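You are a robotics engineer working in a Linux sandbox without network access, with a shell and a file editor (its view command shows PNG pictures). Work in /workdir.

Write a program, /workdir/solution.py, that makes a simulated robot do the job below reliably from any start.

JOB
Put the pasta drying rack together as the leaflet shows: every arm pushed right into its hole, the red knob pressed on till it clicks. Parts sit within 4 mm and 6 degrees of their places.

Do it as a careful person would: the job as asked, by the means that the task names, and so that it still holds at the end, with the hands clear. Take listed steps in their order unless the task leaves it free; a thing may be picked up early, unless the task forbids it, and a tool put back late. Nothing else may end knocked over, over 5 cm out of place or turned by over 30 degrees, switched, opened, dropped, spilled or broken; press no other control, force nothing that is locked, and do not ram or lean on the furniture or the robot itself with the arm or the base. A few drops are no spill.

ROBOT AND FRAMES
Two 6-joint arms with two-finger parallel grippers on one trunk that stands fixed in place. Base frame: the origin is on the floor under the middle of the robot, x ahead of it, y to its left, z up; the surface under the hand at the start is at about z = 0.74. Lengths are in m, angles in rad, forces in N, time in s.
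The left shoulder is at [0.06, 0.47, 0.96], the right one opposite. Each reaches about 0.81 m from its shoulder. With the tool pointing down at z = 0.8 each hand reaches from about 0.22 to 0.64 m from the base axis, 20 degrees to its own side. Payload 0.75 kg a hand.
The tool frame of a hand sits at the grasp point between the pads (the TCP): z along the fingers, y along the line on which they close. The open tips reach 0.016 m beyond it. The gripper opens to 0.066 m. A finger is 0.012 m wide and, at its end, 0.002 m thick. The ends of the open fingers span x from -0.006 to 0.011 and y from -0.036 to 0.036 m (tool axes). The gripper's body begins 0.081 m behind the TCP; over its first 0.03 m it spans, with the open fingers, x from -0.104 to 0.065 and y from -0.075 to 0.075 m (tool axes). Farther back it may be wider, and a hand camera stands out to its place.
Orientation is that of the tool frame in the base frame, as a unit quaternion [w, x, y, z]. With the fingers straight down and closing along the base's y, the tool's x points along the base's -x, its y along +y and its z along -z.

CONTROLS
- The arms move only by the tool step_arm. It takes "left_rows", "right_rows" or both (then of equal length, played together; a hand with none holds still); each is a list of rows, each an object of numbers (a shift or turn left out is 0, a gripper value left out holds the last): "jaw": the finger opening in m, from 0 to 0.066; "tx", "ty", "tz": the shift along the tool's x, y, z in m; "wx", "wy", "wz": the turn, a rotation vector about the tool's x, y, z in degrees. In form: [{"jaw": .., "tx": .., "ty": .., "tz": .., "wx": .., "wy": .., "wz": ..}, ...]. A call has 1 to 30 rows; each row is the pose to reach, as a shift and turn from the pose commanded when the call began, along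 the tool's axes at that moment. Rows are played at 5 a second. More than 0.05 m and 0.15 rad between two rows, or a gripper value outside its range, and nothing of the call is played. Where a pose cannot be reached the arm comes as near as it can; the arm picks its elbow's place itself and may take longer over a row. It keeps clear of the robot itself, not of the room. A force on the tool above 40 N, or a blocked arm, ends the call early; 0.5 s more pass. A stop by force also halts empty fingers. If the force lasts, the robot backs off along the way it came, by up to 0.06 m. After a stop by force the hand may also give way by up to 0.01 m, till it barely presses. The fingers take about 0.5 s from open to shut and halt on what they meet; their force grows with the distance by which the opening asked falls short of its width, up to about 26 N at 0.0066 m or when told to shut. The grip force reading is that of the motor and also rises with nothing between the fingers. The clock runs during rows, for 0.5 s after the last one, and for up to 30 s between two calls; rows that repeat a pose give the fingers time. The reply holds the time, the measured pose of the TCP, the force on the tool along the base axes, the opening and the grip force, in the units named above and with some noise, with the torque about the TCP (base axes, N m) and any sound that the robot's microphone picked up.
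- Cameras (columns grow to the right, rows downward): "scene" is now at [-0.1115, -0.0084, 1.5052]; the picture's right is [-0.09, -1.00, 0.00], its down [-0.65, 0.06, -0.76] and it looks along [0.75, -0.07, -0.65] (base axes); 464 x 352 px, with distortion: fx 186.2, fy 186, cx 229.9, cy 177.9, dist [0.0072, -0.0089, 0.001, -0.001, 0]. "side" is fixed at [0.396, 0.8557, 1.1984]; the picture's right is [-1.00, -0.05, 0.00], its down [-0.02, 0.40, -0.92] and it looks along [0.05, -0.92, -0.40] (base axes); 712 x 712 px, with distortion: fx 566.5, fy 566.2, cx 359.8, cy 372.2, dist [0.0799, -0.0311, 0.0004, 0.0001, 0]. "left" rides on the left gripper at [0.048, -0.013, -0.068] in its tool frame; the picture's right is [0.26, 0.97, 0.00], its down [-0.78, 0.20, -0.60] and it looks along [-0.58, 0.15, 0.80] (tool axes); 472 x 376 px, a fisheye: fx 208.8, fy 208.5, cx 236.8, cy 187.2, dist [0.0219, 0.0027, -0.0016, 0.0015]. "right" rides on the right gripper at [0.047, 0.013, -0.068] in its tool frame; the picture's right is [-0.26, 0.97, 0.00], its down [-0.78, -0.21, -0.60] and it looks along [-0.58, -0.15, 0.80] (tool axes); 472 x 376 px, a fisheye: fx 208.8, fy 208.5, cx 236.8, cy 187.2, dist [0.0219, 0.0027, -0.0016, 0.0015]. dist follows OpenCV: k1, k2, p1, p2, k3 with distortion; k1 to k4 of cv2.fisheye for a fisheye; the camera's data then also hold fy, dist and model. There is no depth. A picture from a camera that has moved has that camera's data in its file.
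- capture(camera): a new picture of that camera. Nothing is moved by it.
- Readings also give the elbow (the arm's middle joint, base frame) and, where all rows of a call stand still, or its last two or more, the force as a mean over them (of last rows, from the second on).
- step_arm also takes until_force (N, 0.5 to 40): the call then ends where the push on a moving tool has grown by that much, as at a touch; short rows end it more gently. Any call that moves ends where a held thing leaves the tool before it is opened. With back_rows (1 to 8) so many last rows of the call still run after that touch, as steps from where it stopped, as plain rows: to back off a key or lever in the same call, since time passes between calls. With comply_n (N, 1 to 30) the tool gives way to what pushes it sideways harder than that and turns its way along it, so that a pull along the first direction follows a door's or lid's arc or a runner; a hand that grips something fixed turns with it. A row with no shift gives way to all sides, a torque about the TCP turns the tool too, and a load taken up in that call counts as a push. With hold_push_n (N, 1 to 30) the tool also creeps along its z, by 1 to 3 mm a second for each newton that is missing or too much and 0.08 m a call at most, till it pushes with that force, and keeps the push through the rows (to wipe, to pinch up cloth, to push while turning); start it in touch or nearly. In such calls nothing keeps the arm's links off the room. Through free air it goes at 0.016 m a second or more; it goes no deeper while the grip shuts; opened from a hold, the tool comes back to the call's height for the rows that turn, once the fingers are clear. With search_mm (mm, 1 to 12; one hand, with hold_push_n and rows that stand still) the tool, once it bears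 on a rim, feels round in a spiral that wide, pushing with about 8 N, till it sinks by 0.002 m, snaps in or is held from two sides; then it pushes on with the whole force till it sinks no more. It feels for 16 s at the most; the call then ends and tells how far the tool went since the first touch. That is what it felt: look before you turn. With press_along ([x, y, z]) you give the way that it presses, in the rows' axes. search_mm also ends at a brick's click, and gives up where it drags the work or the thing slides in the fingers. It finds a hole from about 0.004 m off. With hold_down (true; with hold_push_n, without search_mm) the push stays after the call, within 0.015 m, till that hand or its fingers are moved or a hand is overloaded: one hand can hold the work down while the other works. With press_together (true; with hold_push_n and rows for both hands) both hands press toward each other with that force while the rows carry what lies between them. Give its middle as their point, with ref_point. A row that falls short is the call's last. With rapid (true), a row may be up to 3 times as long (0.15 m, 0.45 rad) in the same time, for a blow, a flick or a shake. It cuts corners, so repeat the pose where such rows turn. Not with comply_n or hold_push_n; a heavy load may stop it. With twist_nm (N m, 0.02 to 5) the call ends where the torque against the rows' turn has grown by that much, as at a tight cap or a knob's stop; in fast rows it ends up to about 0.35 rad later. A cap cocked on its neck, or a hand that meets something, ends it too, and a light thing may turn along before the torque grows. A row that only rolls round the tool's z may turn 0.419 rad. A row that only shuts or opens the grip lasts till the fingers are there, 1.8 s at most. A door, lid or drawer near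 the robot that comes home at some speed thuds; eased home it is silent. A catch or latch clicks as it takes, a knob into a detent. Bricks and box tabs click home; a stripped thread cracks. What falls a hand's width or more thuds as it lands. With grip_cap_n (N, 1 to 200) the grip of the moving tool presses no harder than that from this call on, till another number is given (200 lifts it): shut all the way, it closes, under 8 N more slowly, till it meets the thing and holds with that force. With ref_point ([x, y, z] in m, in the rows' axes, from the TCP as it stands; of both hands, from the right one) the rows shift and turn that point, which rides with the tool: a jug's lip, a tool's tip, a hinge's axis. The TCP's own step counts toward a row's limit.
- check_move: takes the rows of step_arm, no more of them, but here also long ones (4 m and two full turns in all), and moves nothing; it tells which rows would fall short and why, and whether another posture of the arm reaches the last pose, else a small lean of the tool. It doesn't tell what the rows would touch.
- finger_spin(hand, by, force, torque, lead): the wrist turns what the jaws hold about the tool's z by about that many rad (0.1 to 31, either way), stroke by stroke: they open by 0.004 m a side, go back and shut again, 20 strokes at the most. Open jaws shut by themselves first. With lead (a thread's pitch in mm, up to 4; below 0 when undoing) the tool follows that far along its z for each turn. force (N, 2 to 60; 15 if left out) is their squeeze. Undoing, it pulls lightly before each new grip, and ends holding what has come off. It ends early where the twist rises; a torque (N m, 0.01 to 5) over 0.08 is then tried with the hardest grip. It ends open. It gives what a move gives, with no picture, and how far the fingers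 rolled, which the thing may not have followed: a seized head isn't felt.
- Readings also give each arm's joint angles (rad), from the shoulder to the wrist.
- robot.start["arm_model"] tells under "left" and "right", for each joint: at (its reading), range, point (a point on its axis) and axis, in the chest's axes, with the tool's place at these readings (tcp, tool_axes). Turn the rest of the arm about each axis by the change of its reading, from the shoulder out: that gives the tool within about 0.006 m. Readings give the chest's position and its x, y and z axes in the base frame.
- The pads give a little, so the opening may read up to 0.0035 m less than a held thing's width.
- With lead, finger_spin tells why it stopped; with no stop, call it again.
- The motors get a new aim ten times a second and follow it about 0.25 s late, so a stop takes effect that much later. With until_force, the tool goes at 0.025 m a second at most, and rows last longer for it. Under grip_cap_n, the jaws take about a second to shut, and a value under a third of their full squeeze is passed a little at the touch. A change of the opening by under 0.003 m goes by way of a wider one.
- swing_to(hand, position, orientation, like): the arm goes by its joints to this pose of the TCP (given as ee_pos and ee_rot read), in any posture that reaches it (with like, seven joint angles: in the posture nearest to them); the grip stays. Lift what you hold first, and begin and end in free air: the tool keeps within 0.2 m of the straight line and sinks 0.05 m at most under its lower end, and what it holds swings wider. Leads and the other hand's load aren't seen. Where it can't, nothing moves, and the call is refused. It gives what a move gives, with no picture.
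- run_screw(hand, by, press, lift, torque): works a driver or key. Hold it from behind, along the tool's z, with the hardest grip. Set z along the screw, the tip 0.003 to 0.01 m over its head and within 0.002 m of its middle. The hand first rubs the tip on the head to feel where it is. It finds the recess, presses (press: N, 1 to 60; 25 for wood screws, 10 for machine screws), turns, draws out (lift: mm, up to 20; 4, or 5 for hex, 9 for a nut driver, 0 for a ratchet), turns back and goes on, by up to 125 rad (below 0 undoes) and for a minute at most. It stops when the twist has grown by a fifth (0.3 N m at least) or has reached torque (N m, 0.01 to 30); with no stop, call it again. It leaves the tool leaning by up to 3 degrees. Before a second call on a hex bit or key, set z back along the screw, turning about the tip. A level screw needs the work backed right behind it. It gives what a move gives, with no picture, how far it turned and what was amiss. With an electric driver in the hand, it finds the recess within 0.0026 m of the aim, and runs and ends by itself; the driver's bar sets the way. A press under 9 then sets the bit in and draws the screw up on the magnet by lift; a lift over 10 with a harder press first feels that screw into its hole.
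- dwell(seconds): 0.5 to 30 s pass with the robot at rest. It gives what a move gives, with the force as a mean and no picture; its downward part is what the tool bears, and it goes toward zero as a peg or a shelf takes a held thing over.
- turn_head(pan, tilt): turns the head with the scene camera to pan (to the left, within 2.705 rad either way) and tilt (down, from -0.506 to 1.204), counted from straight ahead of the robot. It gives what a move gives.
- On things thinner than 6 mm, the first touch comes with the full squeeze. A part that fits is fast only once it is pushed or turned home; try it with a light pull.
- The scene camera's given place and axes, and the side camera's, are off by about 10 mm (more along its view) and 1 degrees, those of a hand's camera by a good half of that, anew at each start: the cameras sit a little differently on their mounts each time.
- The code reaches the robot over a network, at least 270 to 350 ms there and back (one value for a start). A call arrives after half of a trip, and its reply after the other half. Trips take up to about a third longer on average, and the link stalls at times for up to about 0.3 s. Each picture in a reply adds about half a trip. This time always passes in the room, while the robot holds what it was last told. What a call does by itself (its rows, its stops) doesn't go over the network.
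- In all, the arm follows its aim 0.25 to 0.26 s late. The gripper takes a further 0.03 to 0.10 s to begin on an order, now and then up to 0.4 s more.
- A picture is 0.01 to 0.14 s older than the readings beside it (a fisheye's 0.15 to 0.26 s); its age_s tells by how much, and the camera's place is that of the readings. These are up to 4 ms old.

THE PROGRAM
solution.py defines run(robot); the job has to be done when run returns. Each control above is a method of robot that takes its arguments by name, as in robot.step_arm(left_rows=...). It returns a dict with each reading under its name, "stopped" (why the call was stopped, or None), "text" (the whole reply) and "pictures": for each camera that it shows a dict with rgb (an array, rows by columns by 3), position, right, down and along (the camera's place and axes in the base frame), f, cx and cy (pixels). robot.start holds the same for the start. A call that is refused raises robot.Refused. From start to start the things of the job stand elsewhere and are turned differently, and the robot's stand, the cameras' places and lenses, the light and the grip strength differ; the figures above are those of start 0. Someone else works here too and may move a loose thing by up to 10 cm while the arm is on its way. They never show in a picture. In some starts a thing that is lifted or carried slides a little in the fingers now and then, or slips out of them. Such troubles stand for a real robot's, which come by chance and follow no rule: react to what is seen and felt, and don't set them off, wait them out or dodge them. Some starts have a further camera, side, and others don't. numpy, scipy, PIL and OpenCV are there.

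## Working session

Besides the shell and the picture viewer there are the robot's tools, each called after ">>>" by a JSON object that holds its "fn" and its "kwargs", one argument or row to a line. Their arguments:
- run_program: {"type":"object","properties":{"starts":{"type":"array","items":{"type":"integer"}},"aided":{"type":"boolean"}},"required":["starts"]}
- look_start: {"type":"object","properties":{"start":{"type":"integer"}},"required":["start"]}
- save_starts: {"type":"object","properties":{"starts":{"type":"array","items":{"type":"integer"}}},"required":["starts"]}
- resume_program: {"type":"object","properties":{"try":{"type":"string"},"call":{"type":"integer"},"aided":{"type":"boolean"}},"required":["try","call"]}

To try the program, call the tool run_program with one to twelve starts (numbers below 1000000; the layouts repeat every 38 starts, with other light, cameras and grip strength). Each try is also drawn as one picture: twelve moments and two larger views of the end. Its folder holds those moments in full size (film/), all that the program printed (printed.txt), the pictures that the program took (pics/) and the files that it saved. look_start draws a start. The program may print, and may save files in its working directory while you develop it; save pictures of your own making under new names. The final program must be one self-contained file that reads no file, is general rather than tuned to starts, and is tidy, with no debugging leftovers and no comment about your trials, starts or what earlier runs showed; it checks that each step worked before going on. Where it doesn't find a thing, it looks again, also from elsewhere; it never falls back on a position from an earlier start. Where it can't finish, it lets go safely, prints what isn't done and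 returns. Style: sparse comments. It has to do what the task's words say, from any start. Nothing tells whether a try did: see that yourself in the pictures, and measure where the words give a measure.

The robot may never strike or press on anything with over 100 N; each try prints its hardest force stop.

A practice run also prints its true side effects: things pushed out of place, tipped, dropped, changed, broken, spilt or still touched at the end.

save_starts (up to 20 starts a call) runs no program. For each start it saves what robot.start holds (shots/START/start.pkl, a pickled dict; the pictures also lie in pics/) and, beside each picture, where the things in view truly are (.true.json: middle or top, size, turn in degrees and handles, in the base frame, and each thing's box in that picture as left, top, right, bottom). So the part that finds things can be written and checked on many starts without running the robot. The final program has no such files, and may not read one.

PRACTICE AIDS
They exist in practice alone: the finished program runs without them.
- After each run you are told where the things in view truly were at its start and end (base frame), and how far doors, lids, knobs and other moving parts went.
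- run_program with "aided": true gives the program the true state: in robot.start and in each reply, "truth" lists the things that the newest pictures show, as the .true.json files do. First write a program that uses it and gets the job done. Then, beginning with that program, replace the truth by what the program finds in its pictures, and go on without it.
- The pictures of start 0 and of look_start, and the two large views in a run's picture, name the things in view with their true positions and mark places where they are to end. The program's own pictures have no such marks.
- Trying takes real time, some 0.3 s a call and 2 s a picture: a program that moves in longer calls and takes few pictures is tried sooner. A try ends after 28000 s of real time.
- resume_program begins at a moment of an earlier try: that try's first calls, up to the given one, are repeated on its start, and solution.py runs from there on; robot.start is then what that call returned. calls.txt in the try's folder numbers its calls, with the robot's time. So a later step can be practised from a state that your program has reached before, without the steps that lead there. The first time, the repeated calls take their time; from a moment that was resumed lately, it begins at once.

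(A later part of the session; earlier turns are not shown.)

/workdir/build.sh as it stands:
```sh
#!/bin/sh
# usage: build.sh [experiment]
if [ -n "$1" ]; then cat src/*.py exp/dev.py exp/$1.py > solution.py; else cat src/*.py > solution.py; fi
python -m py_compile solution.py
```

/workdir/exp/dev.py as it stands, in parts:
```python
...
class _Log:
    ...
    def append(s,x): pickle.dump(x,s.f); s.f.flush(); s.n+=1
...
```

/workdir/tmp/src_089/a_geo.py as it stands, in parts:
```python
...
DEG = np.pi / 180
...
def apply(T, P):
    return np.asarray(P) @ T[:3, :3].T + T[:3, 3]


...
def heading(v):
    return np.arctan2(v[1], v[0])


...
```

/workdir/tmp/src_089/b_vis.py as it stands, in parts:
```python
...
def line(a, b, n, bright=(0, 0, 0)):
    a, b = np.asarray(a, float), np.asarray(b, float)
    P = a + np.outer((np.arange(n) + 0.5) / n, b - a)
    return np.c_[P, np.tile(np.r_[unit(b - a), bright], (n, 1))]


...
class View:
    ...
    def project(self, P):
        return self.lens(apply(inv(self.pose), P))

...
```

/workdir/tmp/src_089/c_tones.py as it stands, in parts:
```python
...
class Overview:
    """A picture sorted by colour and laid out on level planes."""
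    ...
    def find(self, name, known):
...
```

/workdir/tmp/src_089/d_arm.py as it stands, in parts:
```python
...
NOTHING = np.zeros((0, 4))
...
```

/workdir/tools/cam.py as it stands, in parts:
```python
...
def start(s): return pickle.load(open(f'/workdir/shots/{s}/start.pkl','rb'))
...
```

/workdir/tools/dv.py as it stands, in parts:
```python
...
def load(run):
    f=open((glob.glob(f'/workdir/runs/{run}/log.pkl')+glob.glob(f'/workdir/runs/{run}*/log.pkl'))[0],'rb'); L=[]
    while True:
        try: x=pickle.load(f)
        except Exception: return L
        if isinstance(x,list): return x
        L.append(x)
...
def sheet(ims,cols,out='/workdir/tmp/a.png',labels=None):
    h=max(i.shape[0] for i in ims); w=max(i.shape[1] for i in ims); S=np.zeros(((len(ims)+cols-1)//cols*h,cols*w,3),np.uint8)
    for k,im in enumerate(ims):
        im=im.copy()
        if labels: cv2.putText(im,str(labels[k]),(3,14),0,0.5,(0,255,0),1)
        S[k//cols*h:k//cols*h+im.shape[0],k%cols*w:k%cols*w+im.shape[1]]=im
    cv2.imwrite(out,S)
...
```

View /workdir/tmp/a.png

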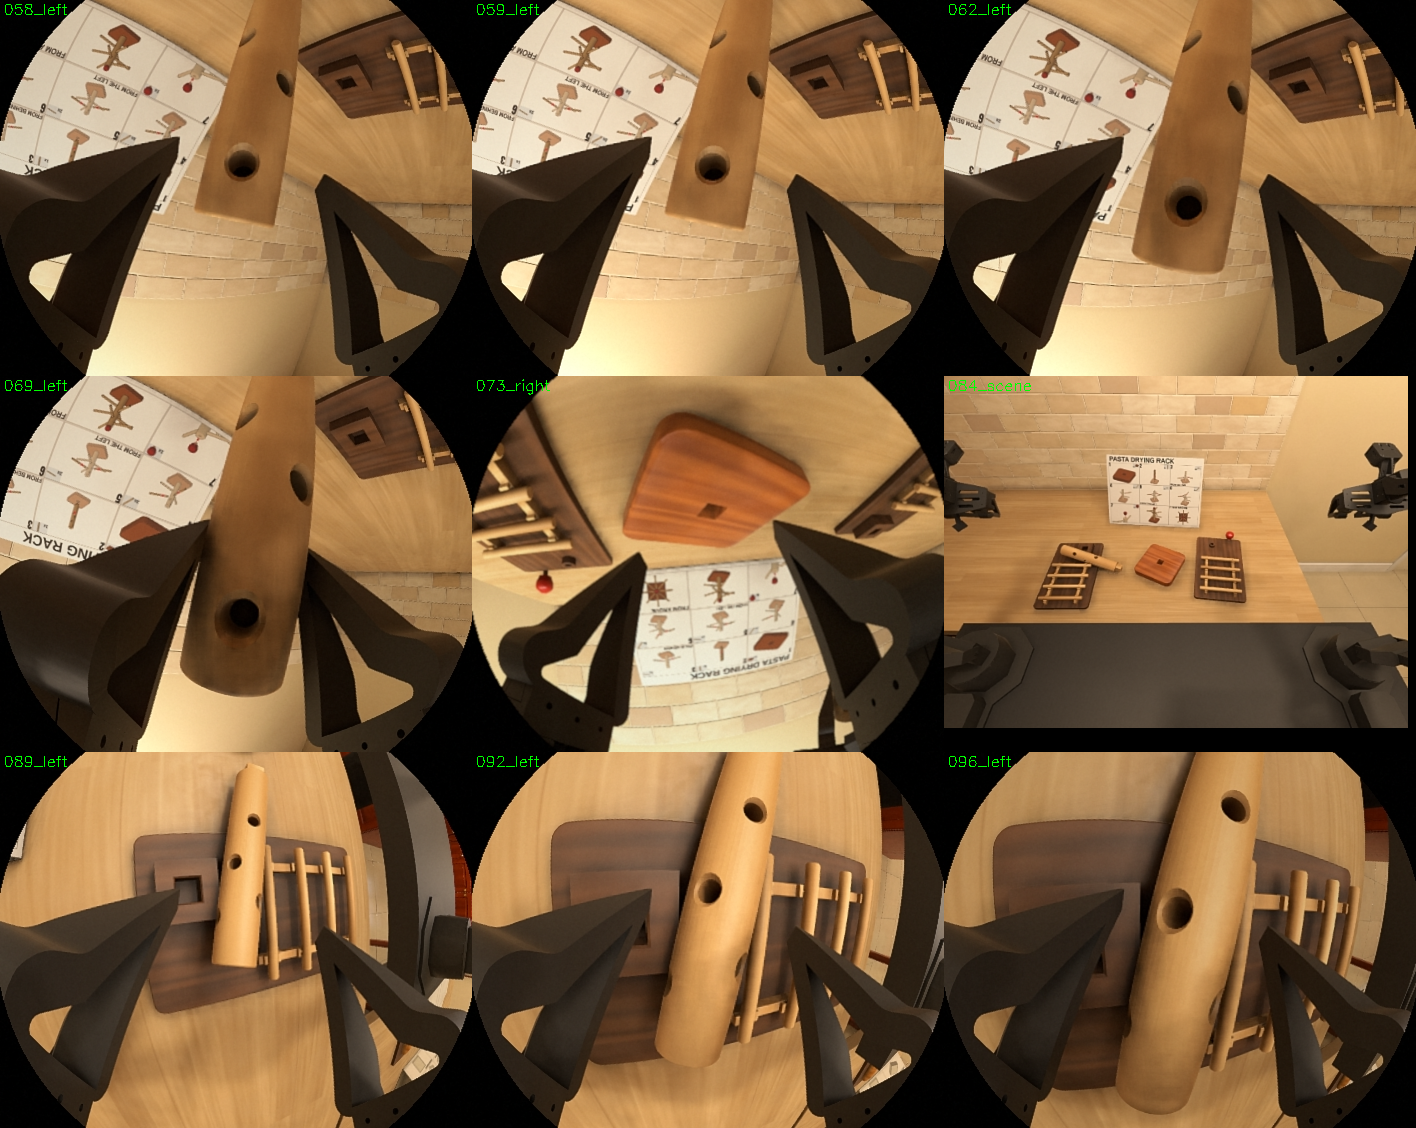

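```bash
cd /workdir && cat > exp/probe2.py <<'E'
def main(r):
    print(r.start['text'][:1500])
E
./build.sh probe2; cat src/c_tones.py
```

```text
# ---------------------------------------------------------------- finding things from afar
# A stencil's rows are points of a thing with a weight: above 0 on it, below 0 just beside it.

CELL = 0.004
FIELD = np.stack(np.meshgrid(np.arange(0.12, 0.92, CELL), np.arange(-0.72, 0.72, CELL), 0, indexing="ij"), -1)[:, :, 0]

# Log brightness, red over green and green over blue, all against the table: mean, then spread.
TONES = {"table": [[0, 0, 0], [0.18, 0.025, 0.035]], "wood": [[-0.15, 0.045, 0.075], [0.22, 0.03, 0.045]],
         "foot": [[-0.4, 0.26, 0.14], [0.25, 0.06, 0.08]], "board": [[-0.9, -0.01, -0.07], [0.25, 0.06, 0.1]],
         "knob": [[-0.8, 0.75, 0], [0.45, 0.22, 0.25]]}


def lattice(xs, ys, zs):
    return np.array(list(itertools.product(xs, ys, zs)), float)


def stencil(on, beside):
    return np.vstack([np.c_[P, np.full(len(P), sign / len(P))] for P, sign in ((on, 1), (beside, -1))])


def bar_stencil(r, z0, z1):
    along, off = np.linspace(z0 + r / 2, z1 - r / 2, 14), 1.25 * r + 0.007
    ends = lattice([0], [-r / 2, 0, r / 2], [z0 - off, z1 + off])
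    return stencil(lattice([0], [-r / 3, r / 3], along), np.vstack([lattice([0], [-off, off], along), ends]))


FOOT_STENCIL = stencil(np.vstack([outline(h, h, 0.02)[::2, :3] for h in (0.072, 0.045)]),
                       outline(0.095, 0.095, 0.035)[:, :3]) - [0, 0, FOOT_HEIGHT / 2, 0]
RUNGS = [frame([x, 0, 0.018], aim(np.pi / 2, 0)) for x in np.arange(-0.14, 0.036, 0.002)]
POST_STENCIL = bar_stencil(POST_R, TENON_LENGTH, POST_LENGTH)
STRAY_STENCIL = stencil(lattice([0], [0], np.linspace(-0.07, 0.07, 15)),
                        np.vstack([lattice([0], [-0.004, 0, 0.004], [-0.11, -0.1, -0.09, 0.09, 0.1, 0.11]),
                                   lattice([0], [-0.015, 0.015], np.linspace(-0.07, 0.07, 8))]))
RUNG_STENCIL = stencil(*[lattice([0], [-off, off], [-0.03, -0.015, 0, 0.015, 0.03]) for off in (0.02, 0.002)])
RAIL_STENCIL = stencil(*[lattice(np.arange(0.05, 0.13, 0.015) * s, [-0.047, 0.047], [0.01]) for s in (1, -1)])
BOARD_STENCIL = np.vstack([stencil(*[np.vstack([outline(0.155 + d, 0.095 + d, 0.02)[::2, :3] for d in rings])
                                     for rings in ((-0.018, -0.007), (0.012, 0.025))]),
                           RAIL_STENCIL * [1, 1, 1, 0.25]])
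KNOB_STENCIL = stencil(arc(0.012, 0, 0, np.pi, 8)[:, :3], arc(0.034, 0, 0, np.pi, 12)[:, :3])


class Overview:
    """A picture sorted by colour and laid out on level planes."""

    def __init__(self, view):
        self.view, self.planes, self.old_streaks = view, {}, 0
        r, g, b = np.log(cv2.GaussianBlur(view.rgb, (0, 0), 0.6) + 8).transpose(2, 0, 1)
        light = (r + g + b) / 3
        tone = np.dstack([light, r - g + 0.18 * light, g - b + 0.15 * light])
        uv = view.project(FIELD[45:170:3, 55:-55:3] + Z * TABLE)
        self.tone = tone - np.median(view.sample(uv, tone)[view.sample(uv, view.free) > 0.99], 0)
        odds = {name: np.exp(-0.5 * (((self.tone - mean) / size) ** 2).sum(2)) for name, (mean, size) in TONES.items()}
        self.maps = {name: np.float32(p / (sum(odds.values()) + 0.005)) * view.free for name, p in odds.items()}

    def plane(self, name, z):
        if (name, z) not in self.planes:
            self.planes[name, z] = np.pad(self.view.sample(self.view.project(FIELD + Z * z), self.maps[name]), 80)
        return self.planes[name, z]

    def rate(self, name, marks, T):
        return self.view.sample(self.view.project(apply(T, marks[:, :3])), self.maps[name]) @ marks[:, 3]

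    def rungs(self, board):
        """The dowels that lie square in the board's rests."""
        scores = np.array([[self.rate("board", RUNG_STENCIL, board @ T @ turn(X * a)) for a in (0, -0.25, 0.25)]
                           for T in RUNGS])
        return [board @ T for k, T in enumerate(RUNGS)
                if scores[k, 0] > 0.25 and scores[max(k - 15, 0):k + 16].argmax() == 3 * min(k, 15)]

    @cached_property
    def streaks(self):
        """How strongly thin lines show: light ones, and dark ones on the open table, as under a dowel."""
        light = self.tone[..., 0]
        disc = cv2.getStructuringElement(cv2.MORPH_ELLIPSE, (11, 11) if self.view.fisheye else (5, 5))
        lighter, darker = (cv2.morphologyEx(light, kind, disc) for kind in (cv2.MORPH_TOPHAT, cv2.MORPH_BLACKHAT))
        return lighter + darker * (1 - cv2.dilate(self.maps["foot"] + self.maps["board"], disc))

    def strays(self, known):
        """Dowels that lie anywhere else: streaks that are new and don't belong to the known balls."""
        fresh = self.streaks - 0.8 * np.minimum(self.old_streaks, self.streaks)
        familiar = cv2.blur(sum(self.maps[name] for name in TONES), (5, 5)) > 0.4
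        familiar = cv2.erode(np.uint8(familiar), np.ones((13, 13)))
        pale = cv2.dilate(self.maps["table"] + self.maps["wood"], np.ones((3, 3)))
        free = self.view.without(shell(known).reshape(len(known), -1, 3)).free
        self.maps["streak"], self.planes = fresh ** 2 / (fresh ** 2 + 0.05 ** 2) * pale * familiar * free, {}
        return self.scan("streak", STRAY_STENCIL, stances(TABLE + 0.014, 176, 4, aim(0, 0)), 0.33, 0.06)

    def open_table(self):
        """For each cell of the field, how far the bare table reaches round it."""
        bare = self.view.sample(self.view.project(FIELD + Z * TABLE), self.maps["table"] + self.maps["wood"])
        return cv2.distanceTransform(np.uint8(cv2.blur(bare, (5, 5)) > 0.5), cv2.DIST_L2, 3) * CELL

    def scan(self, name, marks, stances, least, apart=0.1):
        """The likeliest poses of a thing that rests in one of the stances."""
        scores = np.zeros((len(stances),) + FIELD.shape[:2], np.float32)
        for score, T in zip(scores, stances):
            for (x, y, z), weight in zip(apply(T, marks[:, :3]), marks[:, 3]):
                i, j = 80 + round(x / CELL), 80 + round(y / CELL)
                score += float(weight) * self.plane(name, round(z, 3))[i:i + len(score), j:j + score.shape[1]]
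        best, found = scores.max(0), []
        while best.max() > least and len(found) < 4:
            i, j = np.unravel_index(best.argmax(), best.shape)
            found.append(frame(FIELD[i, j]) @ stances[scores[:, i, j].argmax()])
            best[norm(FIELD - FIELD[i, j], axis=2) < apart] = 0
        return found

    @cached_property
    def boards(self):
        return self.scan("board", BOARD_STENCIL, stances(BOARD_TOP, 357, 3), 0.5, 0.17)[:2]

    def find(self, name, known):
        if name == "stray arm":
            return self.strays(known)
        if name == "foot":
            return self.scan("foot", FOOT_STENCIL, stances(FOOT_TOP, 87, 3), 0.4)
        if name == "post":
            lying = [T @ frame(-Z * POST_LENGTH / 2) for T in stances(TABLE + POST_R + 0.004, 175, 5, aim(0, 0))]
            return (self.scan("wood", POST_STENCIL, stances(TABLE + 0.003), 0.45, 0.25)
                    + self.scan("wood", POST_STENCIL, lying, 0.36, 0.25))
        if name == "knob":
            return self.scan("knob", KNOB_STENCIL, stances(TABLE + 0.031), 0.35)
        return [T for board in self.boards for T in self.rungs(board)]


def stances(z, span=0, step=1, R=np.eye(3)):
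    return [frame(Z * z, rot(Z * a * DEG) @ R) for a in np.arange(0, span + step / 2, step)]
```

>>> {"fn": "resume_program", "kwargs": {
  "try": "089_start1176",
  "call": 56,
  "aided": true
}}

```text
start 1176: the program ran to its end; ended at 114 s after 0 calls; force stops 0; side effects: rack post is still touched; picture: runs/090_start1176/film.png
truly, at the start (base frame, m): rack foot middle [0.463, 0.039, 0.753], turned 64.0 degrees; rack post middle [0.514, 0.187, 0.862], turned -2.0 degrees; drying arm middle [0.299, 0.38, 0.77], turned -90.0 degrees; drying arm middle [0.333, -0.183, 0.77], turned -96.0 degrees; drying arm middle [0.347, 0.38, 0.77], turned -90.0 degrees; drying arm middle [0.381, -0.189, 0.77], turned -96.0 degrees; drying arm middle [0.395, 0.38, 0.77], turned -90.0 degrees; drying arm middle [0.429, -0.194, 0.77], turned -96.0 degrees; drying arm middle [0.443, 0.38, 0.77], turned -90.0 degrees; drying arm middle [0.476, -0.199, 0.77], turned -96.0 degrees; top knob middle [0.603, -0.257, 0.773], turned 158.0 degrees; drying board middle [0.457, -0.197, 0.754], turned -96.0 degrees; drying board middle [0.425, 0.38, 0.756], turned -90.0 degrees
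truly, at the end (base frame, m): rack foot middle [0.463, 0.039, 0.753], turned 64.0 degrees; rack post middle [0.515, 0.187, 0.912], turned -2.0 degrees; drying arm middle [0.299, 0.38, 0.77], turned -90.0 degrees; drying arm middle [0.333, -0.183, 0.77], turned -96.0 degrees; drying arm middle [0.347, 0.38, 0.77], turned -90.0 degrees; drying arm middle [0.381, -0.189, 0.77], turned -96.0 degrees; drying arm middle [0.395, 0.38, 0.77], turned -90.0 degrees; drying arm middle [0.429, -0.194, 0.77], turned -96.0 degrees; drying arm middle [0.443, 0.38, 0.77], turned -90.0 degrees; drying arm middle [0.476, -0.199, 0.77], turned -96.0 degrees; top knob middle [0.603, -0.257, 0.773], turned 158.0 degrees; drying board middle [0.457, -0.197, 0.754], turned -96.0 degrees; drying board middle [0.425, 0.38, 0.756], turned -90.0 degrees; pasta rack leaflet middle [0.796, 0.07, 0.873], turned -94.0 degrees
t: 113.4
left_ee_pos: [0.5174, 0.1889, 0.9964]
left_ee_rot: [0.382, -0.23, 0.89, 0.098]
left_wrist_force: [4.2, -3.8, -7.1]
left_moment: [-0.11, -0.19, -0.21]
left_width: 0.0394
left_grasp_force: 30.0
left_joint angles: [0.815, 0.473, 0.0, 1.319, -0.836, 1.237, 1.562]
left_elbow: [0.19, 0.332, 1.2]
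right_ee_pos: [0.3699, 0.0119, 0.855]
right_ee_rot: [0.297, -0.133, 0.945, 0.041]
right_wrist_force: [-5.9, -12.6, 2.7]
right_moment: [-0.18, 0.15, -0.22]
right_width: 0.066
right_grasp_force: 0.0
right_joint angles: [1.152, 0.654, 0.0, 1.414, -0.675, 0.777, 1.293]
right_elbow: [0.1533, -0.26, 1.1621]
chest position: [-0.0002, -0.0001, 0.9599]
chest axes: [[1.0, 0.0, 0.0], [0.0, 1.0, 0.0], [0.0, 0.0, 1.0]]
head pan, tilt: [0.0, 0.852]
```

>>> {"fn": "resume_program", "kwargs": {
  "try": "089_start1176",
  "call": 58,
  "aided": true
}}

```text
start 1176: the program ran to its end; ended at 119 s after 0 calls; force stops 0; side effects: none; picture: runs/091_start1176/film.png
truly, at the start (base frame, m): rack foot middle [0.463, 0.039, 0.753], turned 64.0 degrees; rack post middle [0.514, 0.187, 0.862], turned -2.0 degrees; drying arm middle [0.299, 0.38, 0.77], turned -90.0 degrees; drying arm middle [0.333, -0.183, 0.77], turned -96.0 degrees; drying arm middle [0.347, 0.38, 0.77], turned -90.0 degrees; drying arm middle [0.381, -0.189, 0.77], turned -96.0 degrees; drying arm middle [0.395, 0.38, 0.77], turned -90.0 degrees; drying arm middle [0.429, -0.194, 0.77], turned -96.0 degrees; drying arm middle [0.443, 0.38, 0.77], turned -90.0 degrees; drying arm middle [0.476, -0.199, 0.77], turned -96.0 degrees; top knob middle [0.603, -0.257, 0.773], turned 158.0 degrees; drying board middle [0.457, -0.197, 0.754], turned -96.0 degrees; drying board middle [0.425, 0.38, 0.756], turned -90.0 degrees
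truly, at the end (base frame, m): rack foot middle [0.463, 0.039, 0.753], turned 64.0 degrees; rack post middle [0.469, 0.307, 0.776], turned -78.0 degrees; drying arm middle [0.299, 0.38, 0.77], turned -90.0 degrees; drying arm middle [0.333, -0.183, 0.77], turned -96.0 degrees; drying arm middle [0.347, 0.38, 0.77], turned -90.0 degrees; drying arm middle [0.381, -0.189, 0.77], turned -96.0 degrees; drying arm middle [0.395, 0.381, 0.77], turned -90.0 degrees; drying arm middle [0.429, -0.194, 0.77], turned -96.0 degrees; drying arm middle [0.444, 0.381, 0.77], turned -91.0 degrees; drying arm middle [0.476, -0.199, 0.77], turned -96.0 degrees; top knob middle [0.603, -0.257, 0.773], turned 158.0 degrees; drying board middle [0.457, -0.197, 0.754], turned -96.0 degrees; drying board middle [0.425, 0.381, 0.756], turned -90.0 degrees; pasta rack leaflet middle [0.796, 0.07, 0.873], turned -94.0 degrees
t: 118.5
left_ee_pos: [0.4974, 0.1846, 1.1126]
left_ee_rot: [0.304, -0.043, 0.952, 0.017]
left_wrist_force: [1.1, -0.5, 3.7]
left_moment: [-0.04, 0.21, 0.03]
left_width: 0.0
left_grasp_force: 15.1
left_joint angles: [0.744, 0.284, 0.0, 1.136, -0.464, 1.309, 0.86]
left_elbow: [0.164, 0.374, 1.231]
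right_ee_pos: [0.3707, 0.0129, 0.8552]
right_ee_rot: [0.298, -0.133, 0.944, 0.041]
right_wrist_force: [-1.2, -3.6, 0.4]
right_moment: [0.15, 0.06, 0.05]
right_width: 0.066
right_grasp_force: 0.0
right_joint angles: [1.152, 0.656, 0.0, 1.41, -0.677, 0.777, 1.293]
right_elbow: [0.1543, -0.26, 1.1611]
left joints allow a turn about the tool's z of: [3.84, -2.094]
chest position: [-0.0002, -0.0001, 0.9599]
chest axes: [[1.0, 0.0, 0.0], [0.0, 1.0, 0.0], [0.0, 0.0, 1.0]]
head pan, tilt: [0.0, 0.852]
stopped in row 6 (left hand): the held thing left the tool; the commanded pose is now the measured one
```

```bash
cd /workdir && cat src/d_arm.py; cat exp/droppost.py exp/chaospost.py; cat tools/dv.py
```

```text
# ---------------------------------------------------------------- arm geometry and path planning

SHOULDER = np.array([0.06, -0.47, 0.96])
UPPER, FORE, HAND, BEND = 0.30594, 0.3, 0.2, 0.1974
LOW = np.array([-3.054, -1.815, 0.035, -3.054, -1.833, -3.054])
HIGH = np.array([3.054, 1.2217, 3.107, 3.054, 2.199, 3.054])

# Bodies are sets of balls: x, y, z, radius.
FINGER = np.array([[3, 2, 11, 6], [3, 4, 0, 9], [3, 7, -13, 13], [-7, 11, -28, 13], [14, 11, -28, 13],
                   [-10, 15, -42, 15], [18, 15, -42, 15], [3, 18, -62, 22]]) / 1000
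PALM = np.array([[x, y, -85, 20] for x in (-11, 17) for y in (-60, -30, 0, 30, 60)]
                + [[56, 13, -80, 14], [-4, 0, -110, 32], [0, 0, -145, 37], [0, 0, -175, 35], [0, 0, -200, 35],
                   [-80, 0, -112, 30], [-45, 0, -120, 20]]) / 1000
NOTHING = np.zeros((0, 4))


def rod(a, b, r):
    n = int(norm(np.subtract(b, a)) / max(1.2 * r, 0.015)) + 2
    return np.c_[np.linspace(a, b, n), np.full(n, r)]


def placed(T, balls):
    return np.c_[apply(T, balls[:, :3]), balls[:, 3]]


def shell(balls):
    """Points on the skin of the balls."""
    return (balls[:, None, :3] + balls[:, None, 3:] * unit(lattice(*[(-1, 0, 1)] * 3))).reshape(-1, 3)


RAILS = np.vstack([rod([-0.135, y, 0.009], [0.028, y, 0.009], 0.008) for y in (-0.047, 0.047)])


def spin(axis, angles):
    return rot(np.outer(angles, axis))


class Chain:
    """Kinematics of one arm, for many postures at once; the left arm mirrors the right."""

    def __init__(self, side):
        self.flip = np.array([1, -1.0 if side == "left" else 1, 1])
        self.shoulder = SHOULDER * self.flip

    def links(self, q):
        q = np.atleast_2d(q)
        base = spin(Z, q[:, 0])
        elbow = SHOULDER + (base @ spin(Y, q[:, 1] + BEND))[..., 2] * UPPER
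        fore = base @ spin(Y, q[:, 1] + q[:, 2])
        wrist = elbow + fore[..., 2] * FORE
        R = fore @ spin(Z, q[:, 3]) @ spin(Y, q[:, 4]) @ spin(Z, q[:, 5])
        T = np.tile(np.eye(4), (len(q), 1, 1))
        T[:, :3, :3], T[:, :3, 3] = R * np.outer(self.flip, self.flip), (wrist + R[..., 2] * HAND) * self.flip
        return elbow * self.flip, wrist * self.flip, T

    def forward(self, q):
        T = self.links(q)[2]
        return T if np.ndim(q) == 2 else T[0]

    def inverse(self, T):
        """Both wrist solutions for each pose, and their margin to the limits (below 0: out of reach)."""
        T = np.reshape(T, (-1, 4, 4))
        R = T[:, :3, :3] * np.outer(self.flip, self.flip)
        w = T[:, :3, 3] * self.flip - R[..., 2] * HAND - SHOULDER
        reach = norm(w, axis=1)
        d = np.clip(reach, 0.05, UPPER + FORE - 1e-6)
        yaw, lean = np.arctan2(w[:, 1], w[:, 0]), np.arctan2(norm(w[:, :2], axis=1), w[:, 2])
        upper = lean - np.arccos((UPPER ** 2 + d * d - FORE ** 2) / (2 * UPPER * d))
        fore = lean + np.arccos((FORE ** 2 + d * d - UPPER ** 2) / (2 * FORE * d))
        W = (spin(Z, yaw) @ spin(Y, fore)).transpose(0, 2, 1) @ R
        q = np.stack([np.c_[yaw, upper - BEND, fore - upper + BEND, np.arctan2(s * W[:, 1, 2], s * W[:, 0, 2]),
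                            s * np.arccos(np.clip(W[:, 2, 2], -1, 1)), np.arctan2(s * W[:, 2, 1], -s * W[:, 2, 0])]
                      for s in (1, -1)], 1)
        margin = np.minimum(np.minimum(q - LOW, HIGH - q).min(2), 6 * (UPPER + FORE - reach)[:, None])
        return q, margin

    def trace(self, poses, q):
        """The postures that lead on from q through the poses; None if the arm can't follow."""
        path = []
        for options, margin in zip(*self.inverse(np.array(poses))):
            k = np.abs(options - q).max(1).argmin()
            if margin[k] < 0 or np.abs(options[k] - q).max() > 1.7:
                return None
            q = options[k]
            path.append(q)

    def ease(self, tracks, branch=0):
        """Postures along each track of poses, and how easily the arm follows it (below 0: it can't)."""
        q, margin = self.inverse(np.array(tracks))
        q = q[:, branch].reshape(len(tracks), -1, 6)
        margin = np.minimum(margin[:, branch].reshape(q.shape[:2]), np.abs(q[..., 4]) - 0.15).min(1)
        return q, np.clip(1.3 - np.abs(np.diff(q, axis=1, prepend=q[:, :1])).max((1, 2)), None, margin.clip(None, 0.35))

    def body(self, q, width, load=NOTHING):
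        """Balls of fingers, load, palm and arm, in that order, for each posture."""
        elbow, wrist, T = self.links(q)
        finger = FINGER + [0, width / 2, 0, 0]
        hand = np.vstack([finger, finger * [1, -1, 1, 1], load, PALM * np.r_[self.flip, 1]])
        centres = hand[:, :3] @ T[:, :3, :3].transpose(0, 2, 1) + T[:, None, :3, 3]
        arm = [wrist + (elbow - wrist) * t for t in np.linspace(0.13, 1, 7)] + [(elbow + self.shoulder) / 2]
        radii = np.r_[hand[:, 3], [0.036] * 6, 0.05, 0.05]
        centres = np.concatenate([centres, np.stack(arm, 1)], 1)
        return np.concatenate([centres, np.broadcast_to(radii[:, None], centres.shape[:2] + (1,))], 2)


def spacing(bodies, balls):
    """For each ball of each body, the room to the nearest of the other balls."""
    if not len(balls):
        return np.ones(bodies.shape[:2])
    P, C, r = np.float32(bodies[..., :3].reshape(-1, 3)), np.float32(balls[:, :3]), np.float32(balls[:, 3])
    near = [(np.sqrt(np.maximum((p * p).sum(1)[:, None] - 2 * p @ C.T + (C * C).sum(1), 0)) - r).min(1)
            for p in np.array_split(P, len(P) // 4000 + 1)]
    return np.concatenate(near).reshape(bodies.shape[:2]) - bodies[..., 3]


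def steps(a, b, size=0.06):
    n = int(np.abs((b - a) * [1, 1, 1, 0.55, 0.55, 0.45]).max() / size) + 1
    return a + np.outer(np.arange(1, n + 1) / n, b - a)


# Ways out of a tight place: a shift, and how far back along the tool.
DETOURS = [(Z * up, back) for up, back in ((0.06, 0), (0, 0.06), (0.06, 0.06), (0.15, 0.03), (0.1, 0.12), (0.25, 0.1))]
SIDESTEPS = [(Q[:3, 0] * 0.05 + Z * up, 0) for Q in QUARTERS for up in (0, 0.12)]


def find_path(chain, start, goal, room, detours=DETOURS):
    """Via postures from start to goal that keep clear of everything; room rates postures."""
    rng = np.random.default_rng(1)
    ends = room(np.array([start, goal]))
    nodes = [start, goal]
    for q in (start, goal):
        T = chain.forward(q)
        for shift, back in detours:
            lifted = chain.trace([frame(shift * t) @ T @ frame(-Z * back * t) for t in (0.3, 0.6, 1)], q)
            nodes += [] if lifted is None else [lifted[-1]]
    mixes = start + np.outer(rng.random(60), goal - start) + rng.normal([0, -0.35, 0, 0, 0, 0], 0.3, (60, 6))
    mixes = np.clip(mixes, LOW + 0.1, HIGH - 0.1)
    nodes = np.vstack([nodes, mixes[room(mixes) > 0.05][:16]])
    cost = norm((nodes[:, None] - nodes) * [1, 1, 1, 0.3, 0.4, 0.2], axis=2) + 0.05
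    checked = set()
    while True:
        total, before = dijkstra(np.where(np.isfinite(cost), cost, 0), indices=0, return_predecessors=True)
        if not np.isfinite(total[1]):
            return find_path(chain, start, goal, room, DETOURS + SIDESTEPS) if detours is DETOURS else None
        route = [1]
        while route[0]:
            route.insert(0, before[route[0]])
        fresh = [edge for edge in zip(route, route[1:]) if edge not in checked]
        if not fresh:
            return nodes[route]
        for a, b in fresh:
            path = steps(nodes[a], nodes[b], 0.025)
            free, tips = room(path), chain.forward(path)[:, :3, 3]
            away = norm(tips[:, None] - chain.forward(nodes[:2])[:, :3, 3], axis=2)
            needed = np.minimum((ends - 0.004 + 0.1 * away).min(1), 0.015)
            wanted = np.minimum((ends + 0.4 * away).min(1), 0.05)
            cost[a, b] += np.inf if (free < needed).any() else 12 * np.maximum(wanted - free, 0).sum()
            checked.add((a, b))


# drops dowels (and at last the post) on the way to the hole, and takes pictures
import zlib
def main(r):
    j=Job(r); rng=np.random.default_rng(zlib.crc32(r.start['pictures']['scene']['rgb'].tobytes()))
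    def drop(arm,goal):
        route=find_path(arm,arm.q,goal,lambda q:j.room(arm,q,arm.width,arm.load))
        path=[q for a,b in zip(route,route[1:]) for q in steps(a,b,0.1)]; n=int(rng.integers(len(path)))
        for q in path[:n+1][::-1][::4][::-1]: arm.sweep(q)
        say('DROP at',arm.pose[:3,3]); arm.part=None; arm.grip(min(arm.width+0.012,OPEN)); arm.slide(arm.pose@frame(-Z*.04)); j.park(); j.overview()
        say('  NOW',[(t['name'][-4:],t['centre'],t['yaw'],t['tilt']) for t in r.truth if t['name'] in('drying arm','rack post') and not .768<t['centre'][2]<.772])
    def views():
        for arm, x in itertools.product(j.arms, (0.4, 0.6)):
            target = np.array([x, -0.2, TABLE]) * arm.flip
            with suppress(Trouble):
                j.watch(arm, target, heading(target - arm.shoulder), 60 * DEG, 0.38); v=arm.look(); NOTES.append(dict(call=v.call,tag='wide',cam=v.pose,free=np.packbits(v.free>.5),share=0,uv=np.zeros((0,2)))); j.park()
    for s in list(j.agenda().values())[:3]: j.attempt(s)
    if POSTDROP:
        j.survey(); arm=j.fetch_any(POST,j.sockets()); c,q=j.entries(arm,POST,inv(arm.held),j.sockets()); drop(arm,q[c.argmin(),0]); views(); return
    j.attempt(j.set_post)
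    for k in range(5):
        try:
            j.survey(); arm=j.fetch_dowel(0); c,q=j.entries(arm,DOWEL,inv(arm.held),[(0,j.rack@HOLES[0])]); drop(arm,q[0,0])
        except Trouble as t: j.recover(t)
    views(); j.attempt(j.stand_clear)
POSTDROP=1
# post and three dowels, with drops and swings put in on purpose
import zlib
def main(r):
    rng=np.random.default_rng(zlib.crc32(r.start['pictures']['scene']['rgb'].tobytes())); j=Job(r); todo=[]
    def before_bring(s,arm,holes,*a):
        if todo and todo[0]=='drop':
            todo.pop(0); c,q=s.entries(arm,arm.part,inv(arm.held),holes())
            route=find_path(arm,arm.q,q[c.argmin(),0],lambda q:j.room(arm,q,arm.width,arm.load))
            path=[q for a,b in zip(route,route[1:]) for q in steps(a,b,0.1)]; n=int(rng.integers(len(path)))
            for q in path[:n+1][::-1][::4][::-1]: arm.sweep(q)
            say('DROP at',arm.pose[:3,3]); arm.grip(min(arm.width+0.012,OPEN)); arm.slide(arm.pose@frame(-Z*.03)); arm.grip(0); raise Trouble('dropped')
    def after_grip(o,s,arm,part,*a):
        if todo and todo[0]=='swing' and part is DOWEL:
            todo.pop(0); a=rng.uniform(30,125-np.arccos(o[2,2])/DEG); say('SWING %.0f'%a); arm.grip(.02)
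            with suppress(Trouble): arm.slide(*[arm.pose@swung(np.eye(4),-t*DEG) for t in np.linspace(0,a,8)])
            arm.grip(0)
    hook(Job,'bring',None,before_bring); hook(Job,'close_on',after_grip)
    A=list(j.agenda().values())
    try:
        for s in A[:3]: j.attempt(s)
        if POSTDROP: todo.append('drop')
        j.attempt(A[3])
        for s,t in zip(A[4:],() if POSTDROP else ('drop','swing','drop')): todo[:]=[t]; j.attempt(s)
    except Trouble as t: print('GAVE UP',t)
    j.attempt(j.stand_clear); j.survey()
POSTDROP=1
import sys,glob,pickle,json,time
sys.path.insert(0,'/workdir/tools')
for f in sorted(glob.glob('/workdir/src/[a-y]_*.py')): exec(compile(open(f).read(),f,'exec'))
np.set_printoptions(precision=4, suppress=True, linewidth=170)
import cam
def q2R(q): return Rotation.from_quat([q[1],q[2],q[3],q[0]]).as_matrix()
def tool(o,h): return frame(o[h+'_ee_pos'],q2R(o[h+'_ee_rot']))
def load(run):
    f=open((glob.glob(f'/workdir/runs/{run}/log.pkl')+glob.glob(f'/workdir/runs/{run}*/log.pkl'))[0],'rb'); L=[]
    while True:
        try: x=pickle.load(f)
        except Exception: return L
        if isinstance(x,list): return x
        L.append(x)
def shots(L,c):
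    last=None
    for i,l in enumerate(L):
        n,o=l[0],l[2]
        if 'left_ee_pos' in o: last=o
        if n=='capture' and c in o['pictures']: yield i,o['pictures'][c],last,o.get('truth')
def draw(v,items,sc=2,gamma=1):
    im=cv2.resize((255*(v.rgb[...,::-1]/255)**gamma*(0.7+0.3*v.free[...,None])).astype(np.uint8),None,fx=sc,fy=sc,interpolation=cv2.INTER_CUBIC)
    for (shape,T),c in zip(items,[(255,0,0),(0,255,0),(255,255,0),(255,0,255),(0,0,255)]*9):
        for u in v.project(apply(T,shape(v.eye(T))[:,:3])): cv2.circle(im,tuple(int(a) for a in np.clip((u+0.5)*sc,-1e4,1e4)),1,c,-1)
    return im
def crop(im,c,half,sc):
    c=np.clip((np.array(c)+.5)*sc,0,[im.shape[1],im.shape[0]]).astype(int); return cv2.copyMakeBorder(im,half,half,half,half,0)[c[1]:c[1]+2*half,c[0]:c[0]+2*half]
def sheet(ims,cols,out='/workdir/tmp/a.png',labels=None):
    h=max(i.shape[0] for i in ims); w=max(i.shape[1] for i in ims); S=np.zeros(((len(ims)+cols-1)//cols*h,cols*w,3),np.uint8)
    for k,im in enumerate(ims):
        im=im.copy()
        if labels: cv2.putText(im,str(labels[k]),(3,14),0,0.5,(0,255,0),1)
        S[k//cols*h:k//cols*h+im.shape[0],k%cols*w:k%cols*w+im.shape[1]]=im
    cv2.imwrite(out,S)
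def bundle(items,mk,g0,gs,iters=6,scale=None,reaches=(2,2)):
    # items: [view,T,cov,prior,arg]; mk(g,arg)->shape ; shared parameters g
    g=np.array(g0,float); gs=np.array(gs,float); n=len(g)
    for it in range(iters):
        Hs=np.diag(gs**-2.); bs=(g0-g)/gs**2; sh=[]
        for I in items:
            v,T,cov,prior,arg=I; f=v.refine(mk(g,arg),T,cov,reaches,prior); I[1]=T=f.pose; sh.append(f.share); eye=v.eye(T)
            E=mk(g,arg)(eye); uv,nr,pol,J=v.linearise(T,E); off,w,seen=v.probe(uv,nr,pol,2); w=w/(1+(off/0.7)**2)**2
            try: Jg=np.stack([((mk(g+np.eye(n)[i]*1e-6,arg)(eye)[:,:3]-E[:,:3])*J[:,:3]).sum(1)/1e-6 for i in range(n)],1)
            except ValueError: continue
            A=np.c_[Jg,J]; H=A.T@(A*w[:,None]); b=A.T@(w*off); H[n:,n:]+=inv(cov)*.5; b[n:]+=inv(cov)*.5@gap(T,prior)
            K=H[:n,n:]@inv(H[n:,n:]); Hs+=H[:n,:n]-K@H[n:,:n]; bs+=b[:n]-K@b[n:]
        g=g+np.linalg.solve(Hs,bs); print(it,'share %.3f'%np.mean(sh),(g*(1000 if scale is None else np.array(scale))).round(2))
    print('sd',(np.sqrt(np.diag(inv(Hs)))*0.3*(1000 if scale is None else np.array(scale))).round(2))
    return g
def notes(run): return pickle.load(open((glob.glob(f'/workdir/runs/{run}/notes.pkl')+glob.glob(f'/workdir/runs/{run}*/notes.pkl'))[0],'rb'))
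def noteview(L,n):
    c=[k for k in L[n['call']][2]['pictures']][0]; v=View(L[n['call']][2]['pictures'][c],n.get('cam'))
    if 'tool' in n:
        v=v.without(finger_hulls(n['tool'],n['width']))
    return v
def commands(L,upto):
    cmd={s:tool(L[0][2],s) for s in ('left','right')}
    for n,k,o in L[:upto+1]:
        if n=='swing_to': cmd[k['hand']]=frame(k['position'],q2R(k['orientation']))
        for s in cmd:
            if n=='step_arm' and s+'_rows' in k:
                x=k[s+'_rows'][-1]; cmd[s]=cmd[s]@twist(np.array([x.get(a,0) for a in ('tx','ty','tz','wx','wy','wz')])*np.repeat([1,DEG],3))
    return cmd
def nview(L,n):
    v=View(list(L[n['call']][2]['pictures'].values())[0],n['cam'])
    if 'free' in n: v.free=np.float32(np.unpackbits(n['free'])[:v.free.size].reshape(v.free.shape))
    return v
```

```bash
cd /workdir && for d in $(grep -l "POSTDROP=1" runs/*/solution.py | xargs -n1 dirname); do echo "$d $(grep -h 'DROP at' $d/dev.txt | head -1 | cut -c1-50) | $(grep -h 'MOVED rack post' $d/dev.txt | head -1| cut -c22-90) | T=$(grep -c TROUBLE $d/dev.txt) $(head -c 100 $d/printed.txt)"; done; python3 - <<'E'
exec(open('tools/dv.py').read())
def pic(run,n):
    d=json.load(open(f'/workdir/runs/{run}/pics/{n}.json')); d['rgb']=cv2.imread(f'/workdir/runs/{run}/pics/{n}.png')[...,::-1].copy(); return d
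p=pic('089_start1176','084_scene'); print({k:v for k,v in p.items() if k!='rgb'})
E
sed -n 1,80p src/b_vis.py
```

```text
runs/052_start152   56 DROP at [ 0.4162 -0.0009  1.0279] | [0.692 0.235 0.91 ] [0.551 0.109 0.767] 86 | T=8 GAVE UP no post was found
runs/052_start157   70 DROP at [ 0.5317 -0.019   1.0201] | [0.647 0.077 0.908] [ 0.629 -0.073  0.76 ] 90 | T=8 GAVE UP no post was found
runs/052_start160   65 DROP at [0.537  0.0811 1.0595] | [0.649 0.118 0.907] [0.664 0.106 0.76 ] 90 | T=8 GAVE UP the post wasn't seen where it should be
runs/052_start165   71 DROP at [0.5705 0.1327 1.0957] | [0.663 0.287 0.906] [0.567 0.131 0.862] 0 | T=1 
runs/052_start170   70 DROP at [0.4538 0.0931 1.0347] | [0.299 0.302 0.91 ] [0.382 0.237 0.775] 91 | T=8 GAVE UP no post was found
runs/052_start176   75 DROP at [0.3658 0.0331 1.0291] | [0.319 0.052 0.909] [ 0.368 -0.071  0.76 ] 90 | T=8 GAVE UP no post was found
runs/052_start181   77 DROP at [0.3193 0.0573 1.0299] | [0.273 0.134 0.911] [ 0.248 -0.043  0.76 ] 90 | T=8 GAVE UP no post was found
runs/052_start189   77 DROP at [0.4432 0.1797 1.0984] | [0.286 0.435 1.054] [ 0.638 -0.102  0.02 ] 90 | T=8 GAVE UP no post was found
runs/053_start152   68 DROP at [ 0.4517 -0.0075  1.0234] |  | T=1 
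runs/053_start157   67 DROP at [0.5223 0.0132 1.064 ] | [ 0.481 -0.022  0.899] [ 0.48  -0.024  0.877] 0 | T=1 
runs/053_start160   64 DROP at [0.554  0.0903 1.0489] | [0.65  0.117 0.908] [0.708 0.052 0.76 ] 90 | T=8 GAVE UP the post is out of reach
runs/053_start170   70 DROP at [0.4494 0.0874 1.022 ] | [0.3   0.304 0.909] [ 0.517 -0.013  0.786] 91 | T=8 GAVE UP the post is out of reach
runs/053_start176   76 DROP at [0.3478 0.0412 1.0559] | [0.317 0.054 0.909] [0.337 0.04  0.862] 0 | T=1 
runs/053_start181   76 DROP at [0.346  0.0716 1.0161] | [0.274 0.133 0.909] [0.335 0.078 0.862] 0 | T=1 
{'position': [-0.1189, 0.0, 1.4924], 'right': [-0.0001, -1.0, 0.0], 'down': [-0.7521, 0.0001, -0.659], 'along': [0.659, -0.0001, -0.7521], 'f': 237.7, 'cx': 229.9, 'cy': 177.9, 'fy': 237.4, 'dist': [0.0072, -0.0089, 0.001, -0.001, 0], 'model': 'radial', 'age_s': 0.049}
# ---------------------------------------------------------------- pictures and edge fitting
# A shape maps the eye's place in a thing's frame to its visible edge points.
# Each point is a row: place, tangent, and the way to the brighter side (zero if not known).

def line(a, b, n, bright=(0, 0, 0)):
    a, b = np.asarray(a, float), np.asarray(b, float)
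    P = a + np.outer((np.arange(n) + 0.5) / n, b - a)
    return np.c_[P, np.tile(np.r_[unit(b - a), bright], (n, 1))]


def arc(r, z, middle, half, n, bright=0):
    t = middle + half * ((2 * np.arange(n) + 1) / n - 1)
    out = np.c_[np.cos(t), np.sin(t), 0 * t]
    return np.c_[r * out + z * Z, np.cross(Z, out), bright * out]


def flanks(eye, r, z0, z1, n, bright=0):
    half = np.arccos(min(r / norm(eye[:2]), 1))
    outs = [rot(Z * (heading(eye) + s * half)) @ X for s in (1, -1)]
    return np.vstack([line(r * o + z0 * Z, r * o + z1 * Z, n, bright * o) for o in outs])


def moved(T, E):
    return np.c_[apply(T, E[:, :3]), E[:, 3:6] @ T[:3, :3].T, E[:, 6:] @ T[:3, :3].T]


def spread(shift, angle, pivot=(0, 0, 0)):
    """Covariance of a pose, in its own axes, that may shift and may turn about pivot."""
    A = np.eye(6)
    A[:3, 3:] = np.cross(np.asarray(pivot, float), np.eye(3)).T
    return A @ np.diag(np.r_[np.ones(3) * shift, np.ones(3) * angle] ** 2) @ A.T


@dataclass
class Fit:
    pose: np.ndarray
    info: np.ndarray
    share: float
    surprise: float
    score: float


def best_fit(fits):
    return max(fits, key=lambda fit: fit.score)


class View:
    def __init__(self, picture, pose=None):
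        self.rgb = picture["rgb"].astype(np.float32)
        u, _, v = np.linalg.svd(np.c_[picture["right"], picture["down"], picture["along"]])
        self.pose = frame(picture["position"], u @ v) if pose is None else pose
        self.fisheye = picture["model"] == "fisheye"
        self.dist = [float(k) for k in picture["dist"]]
        self.focal = np.float32([picture["f"], picture["fy"]])
        self.centre = np.float32([picture["cx"], picture["cy"]])
        rows, cols = np.indices(self.rgb.shape[:2])
        self.free = np.ones(rows.shape, np.float32)
        if self.fisheye:
            self.free[np.hypot(cols - self.centre[0], rows - self.centre[1]) > 228] = 0
        self.level = np.percentile(self.rgb[self.free > 0].mean(1), 75) / 170
        self.maps = {}

    def lens(self, P):
        x, y, z, k = P[..., 0], P[..., 1], P[..., 2], self.dist
        if self.fisheye:
            r = np.sqrt(x * x + y * y) + 1e-9
            t = np.arctan2(r, z)
            s = np.minimum(t * t, 2.5)
            g = t * (1 + s * (k[0] + s * (k[1] + s * (k[2] + s * k[3])))) / r
            u, v = x * g, y * g
        else:
            x, y = x / np.maximum(z, 1e-3), y / np.maximum(z, 1e-3)
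            s = np.minimum(x * x + y * y, 2.5)
            g = 1 + s * (k[0] + s * (k[1] + s * k[4]))
            u = x * g + 2 * k[2] * x * y + k[3] * (s + 2 * x * x)
            v = y * g + 2 * k[3] * x * y + k[2] * (s + 2 * y * y)
        return np.stack([u, v], -1) * self.focal + self.centre

    def project(self, P):
        return self.lens(apply(inv(self.pose), P))
```

```bash
cd /workdir && cat > tmp/r17.py <<'E'
exec(open('tools/dv.py').read())
def pic(run,n):
    d=json.load(open(f'/workdir/runs/{run}/pics/{n}.json')); d['rgb']=cv2.imread(f'/workdir/runs/{run}/pics/{n}.png')[...,::-1].copy(); return d
ims=[]
for run,n in (('089_start1176','084_scene'),('089_start1176','014_scene')):
    v=View(pic(run,n)); o=Overview(v)
    print([ (T[:3,3],heading(T[:,0])/DEG) for T in o.boards],[T[:3,3] for T in o.find('arm',NOTHING)],[(T[:3,3],heading(T[:,2])/DEG) for T in o.find('post',NOTHING)])
    for B in o.boards:
        g=np.stack(np.meshgrid(np.arange(-.2,.2,.001),np.arange(-.15,.15,.001),0.02,indexing='ij'),-1)[:,:,0]
        uv=np.float32(v.project(apply(B,g))); im=cv2.remap(v.rgb,uv[...,0],uv[...,1],cv2.INTER_CUBIC).clip(0,255).astype(np.uint8)[...,::-1].copy()
        for k in range(0,400,50): cv2.line(im,(0,k),(8,k),(0,255,0),1)
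        for k in range(0,300,50): cv2.line(im,(k,0),(k,8),(0,255,0),1)
        ims.append(im)
sheet(ims,4)
E
python3 tmp/r17.py
```

```text
[(array([ 0.46 , -0.176,  0.752]), np.float64(-5.999999999999998)), (array([0.432, 0.396, 0.752]), np.float64(0.0))] [array([ 0.3486, -0.1643,  0.77  ]), array([ 0.3964, -0.1693,  0.77  ]), array([ 0.4441, -0.1743,  0.77  ]), array([ 0.4918, -0.1793,  0.77  ]), array([0.314, 0.396, 0.77 ]), array([0.362, 0.396, 0.77 ]), array([0.412, 0.396, 0.77 ]), array([0.46 , 0.396, 0.77 ])] [(array([0.4501, 0.2089, 0.764 ]), np.float64(70.0))]
[(array([0.432, 0.392, 0.752]), np.float64(0.0)), (array([ 0.46 , -0.176,  0.752]), np.float64(-5.999999999999998))] [array([0.314, 0.392, 0.77 ]), array([0.362, 0.392, 0.77 ]), array([0.41 , 0.392, 0.77 ]), array([0.46 , 0.392, 0.77 ]), array([ 0.3486, -0.1643,  0.77  ]), array([ 0.3964, -0.1693,  0.77  ]), array([ 0.4441, -0.1743,  0.77  ]), array([ 0.4918, -0.1793,  0.77  ])] [(array([0.508, 0.2  , 0.743]), np.float64(0.0)), (array([0.4817, 0.1923, 0.764 ]), np.float64(15.000000000000002))]
```

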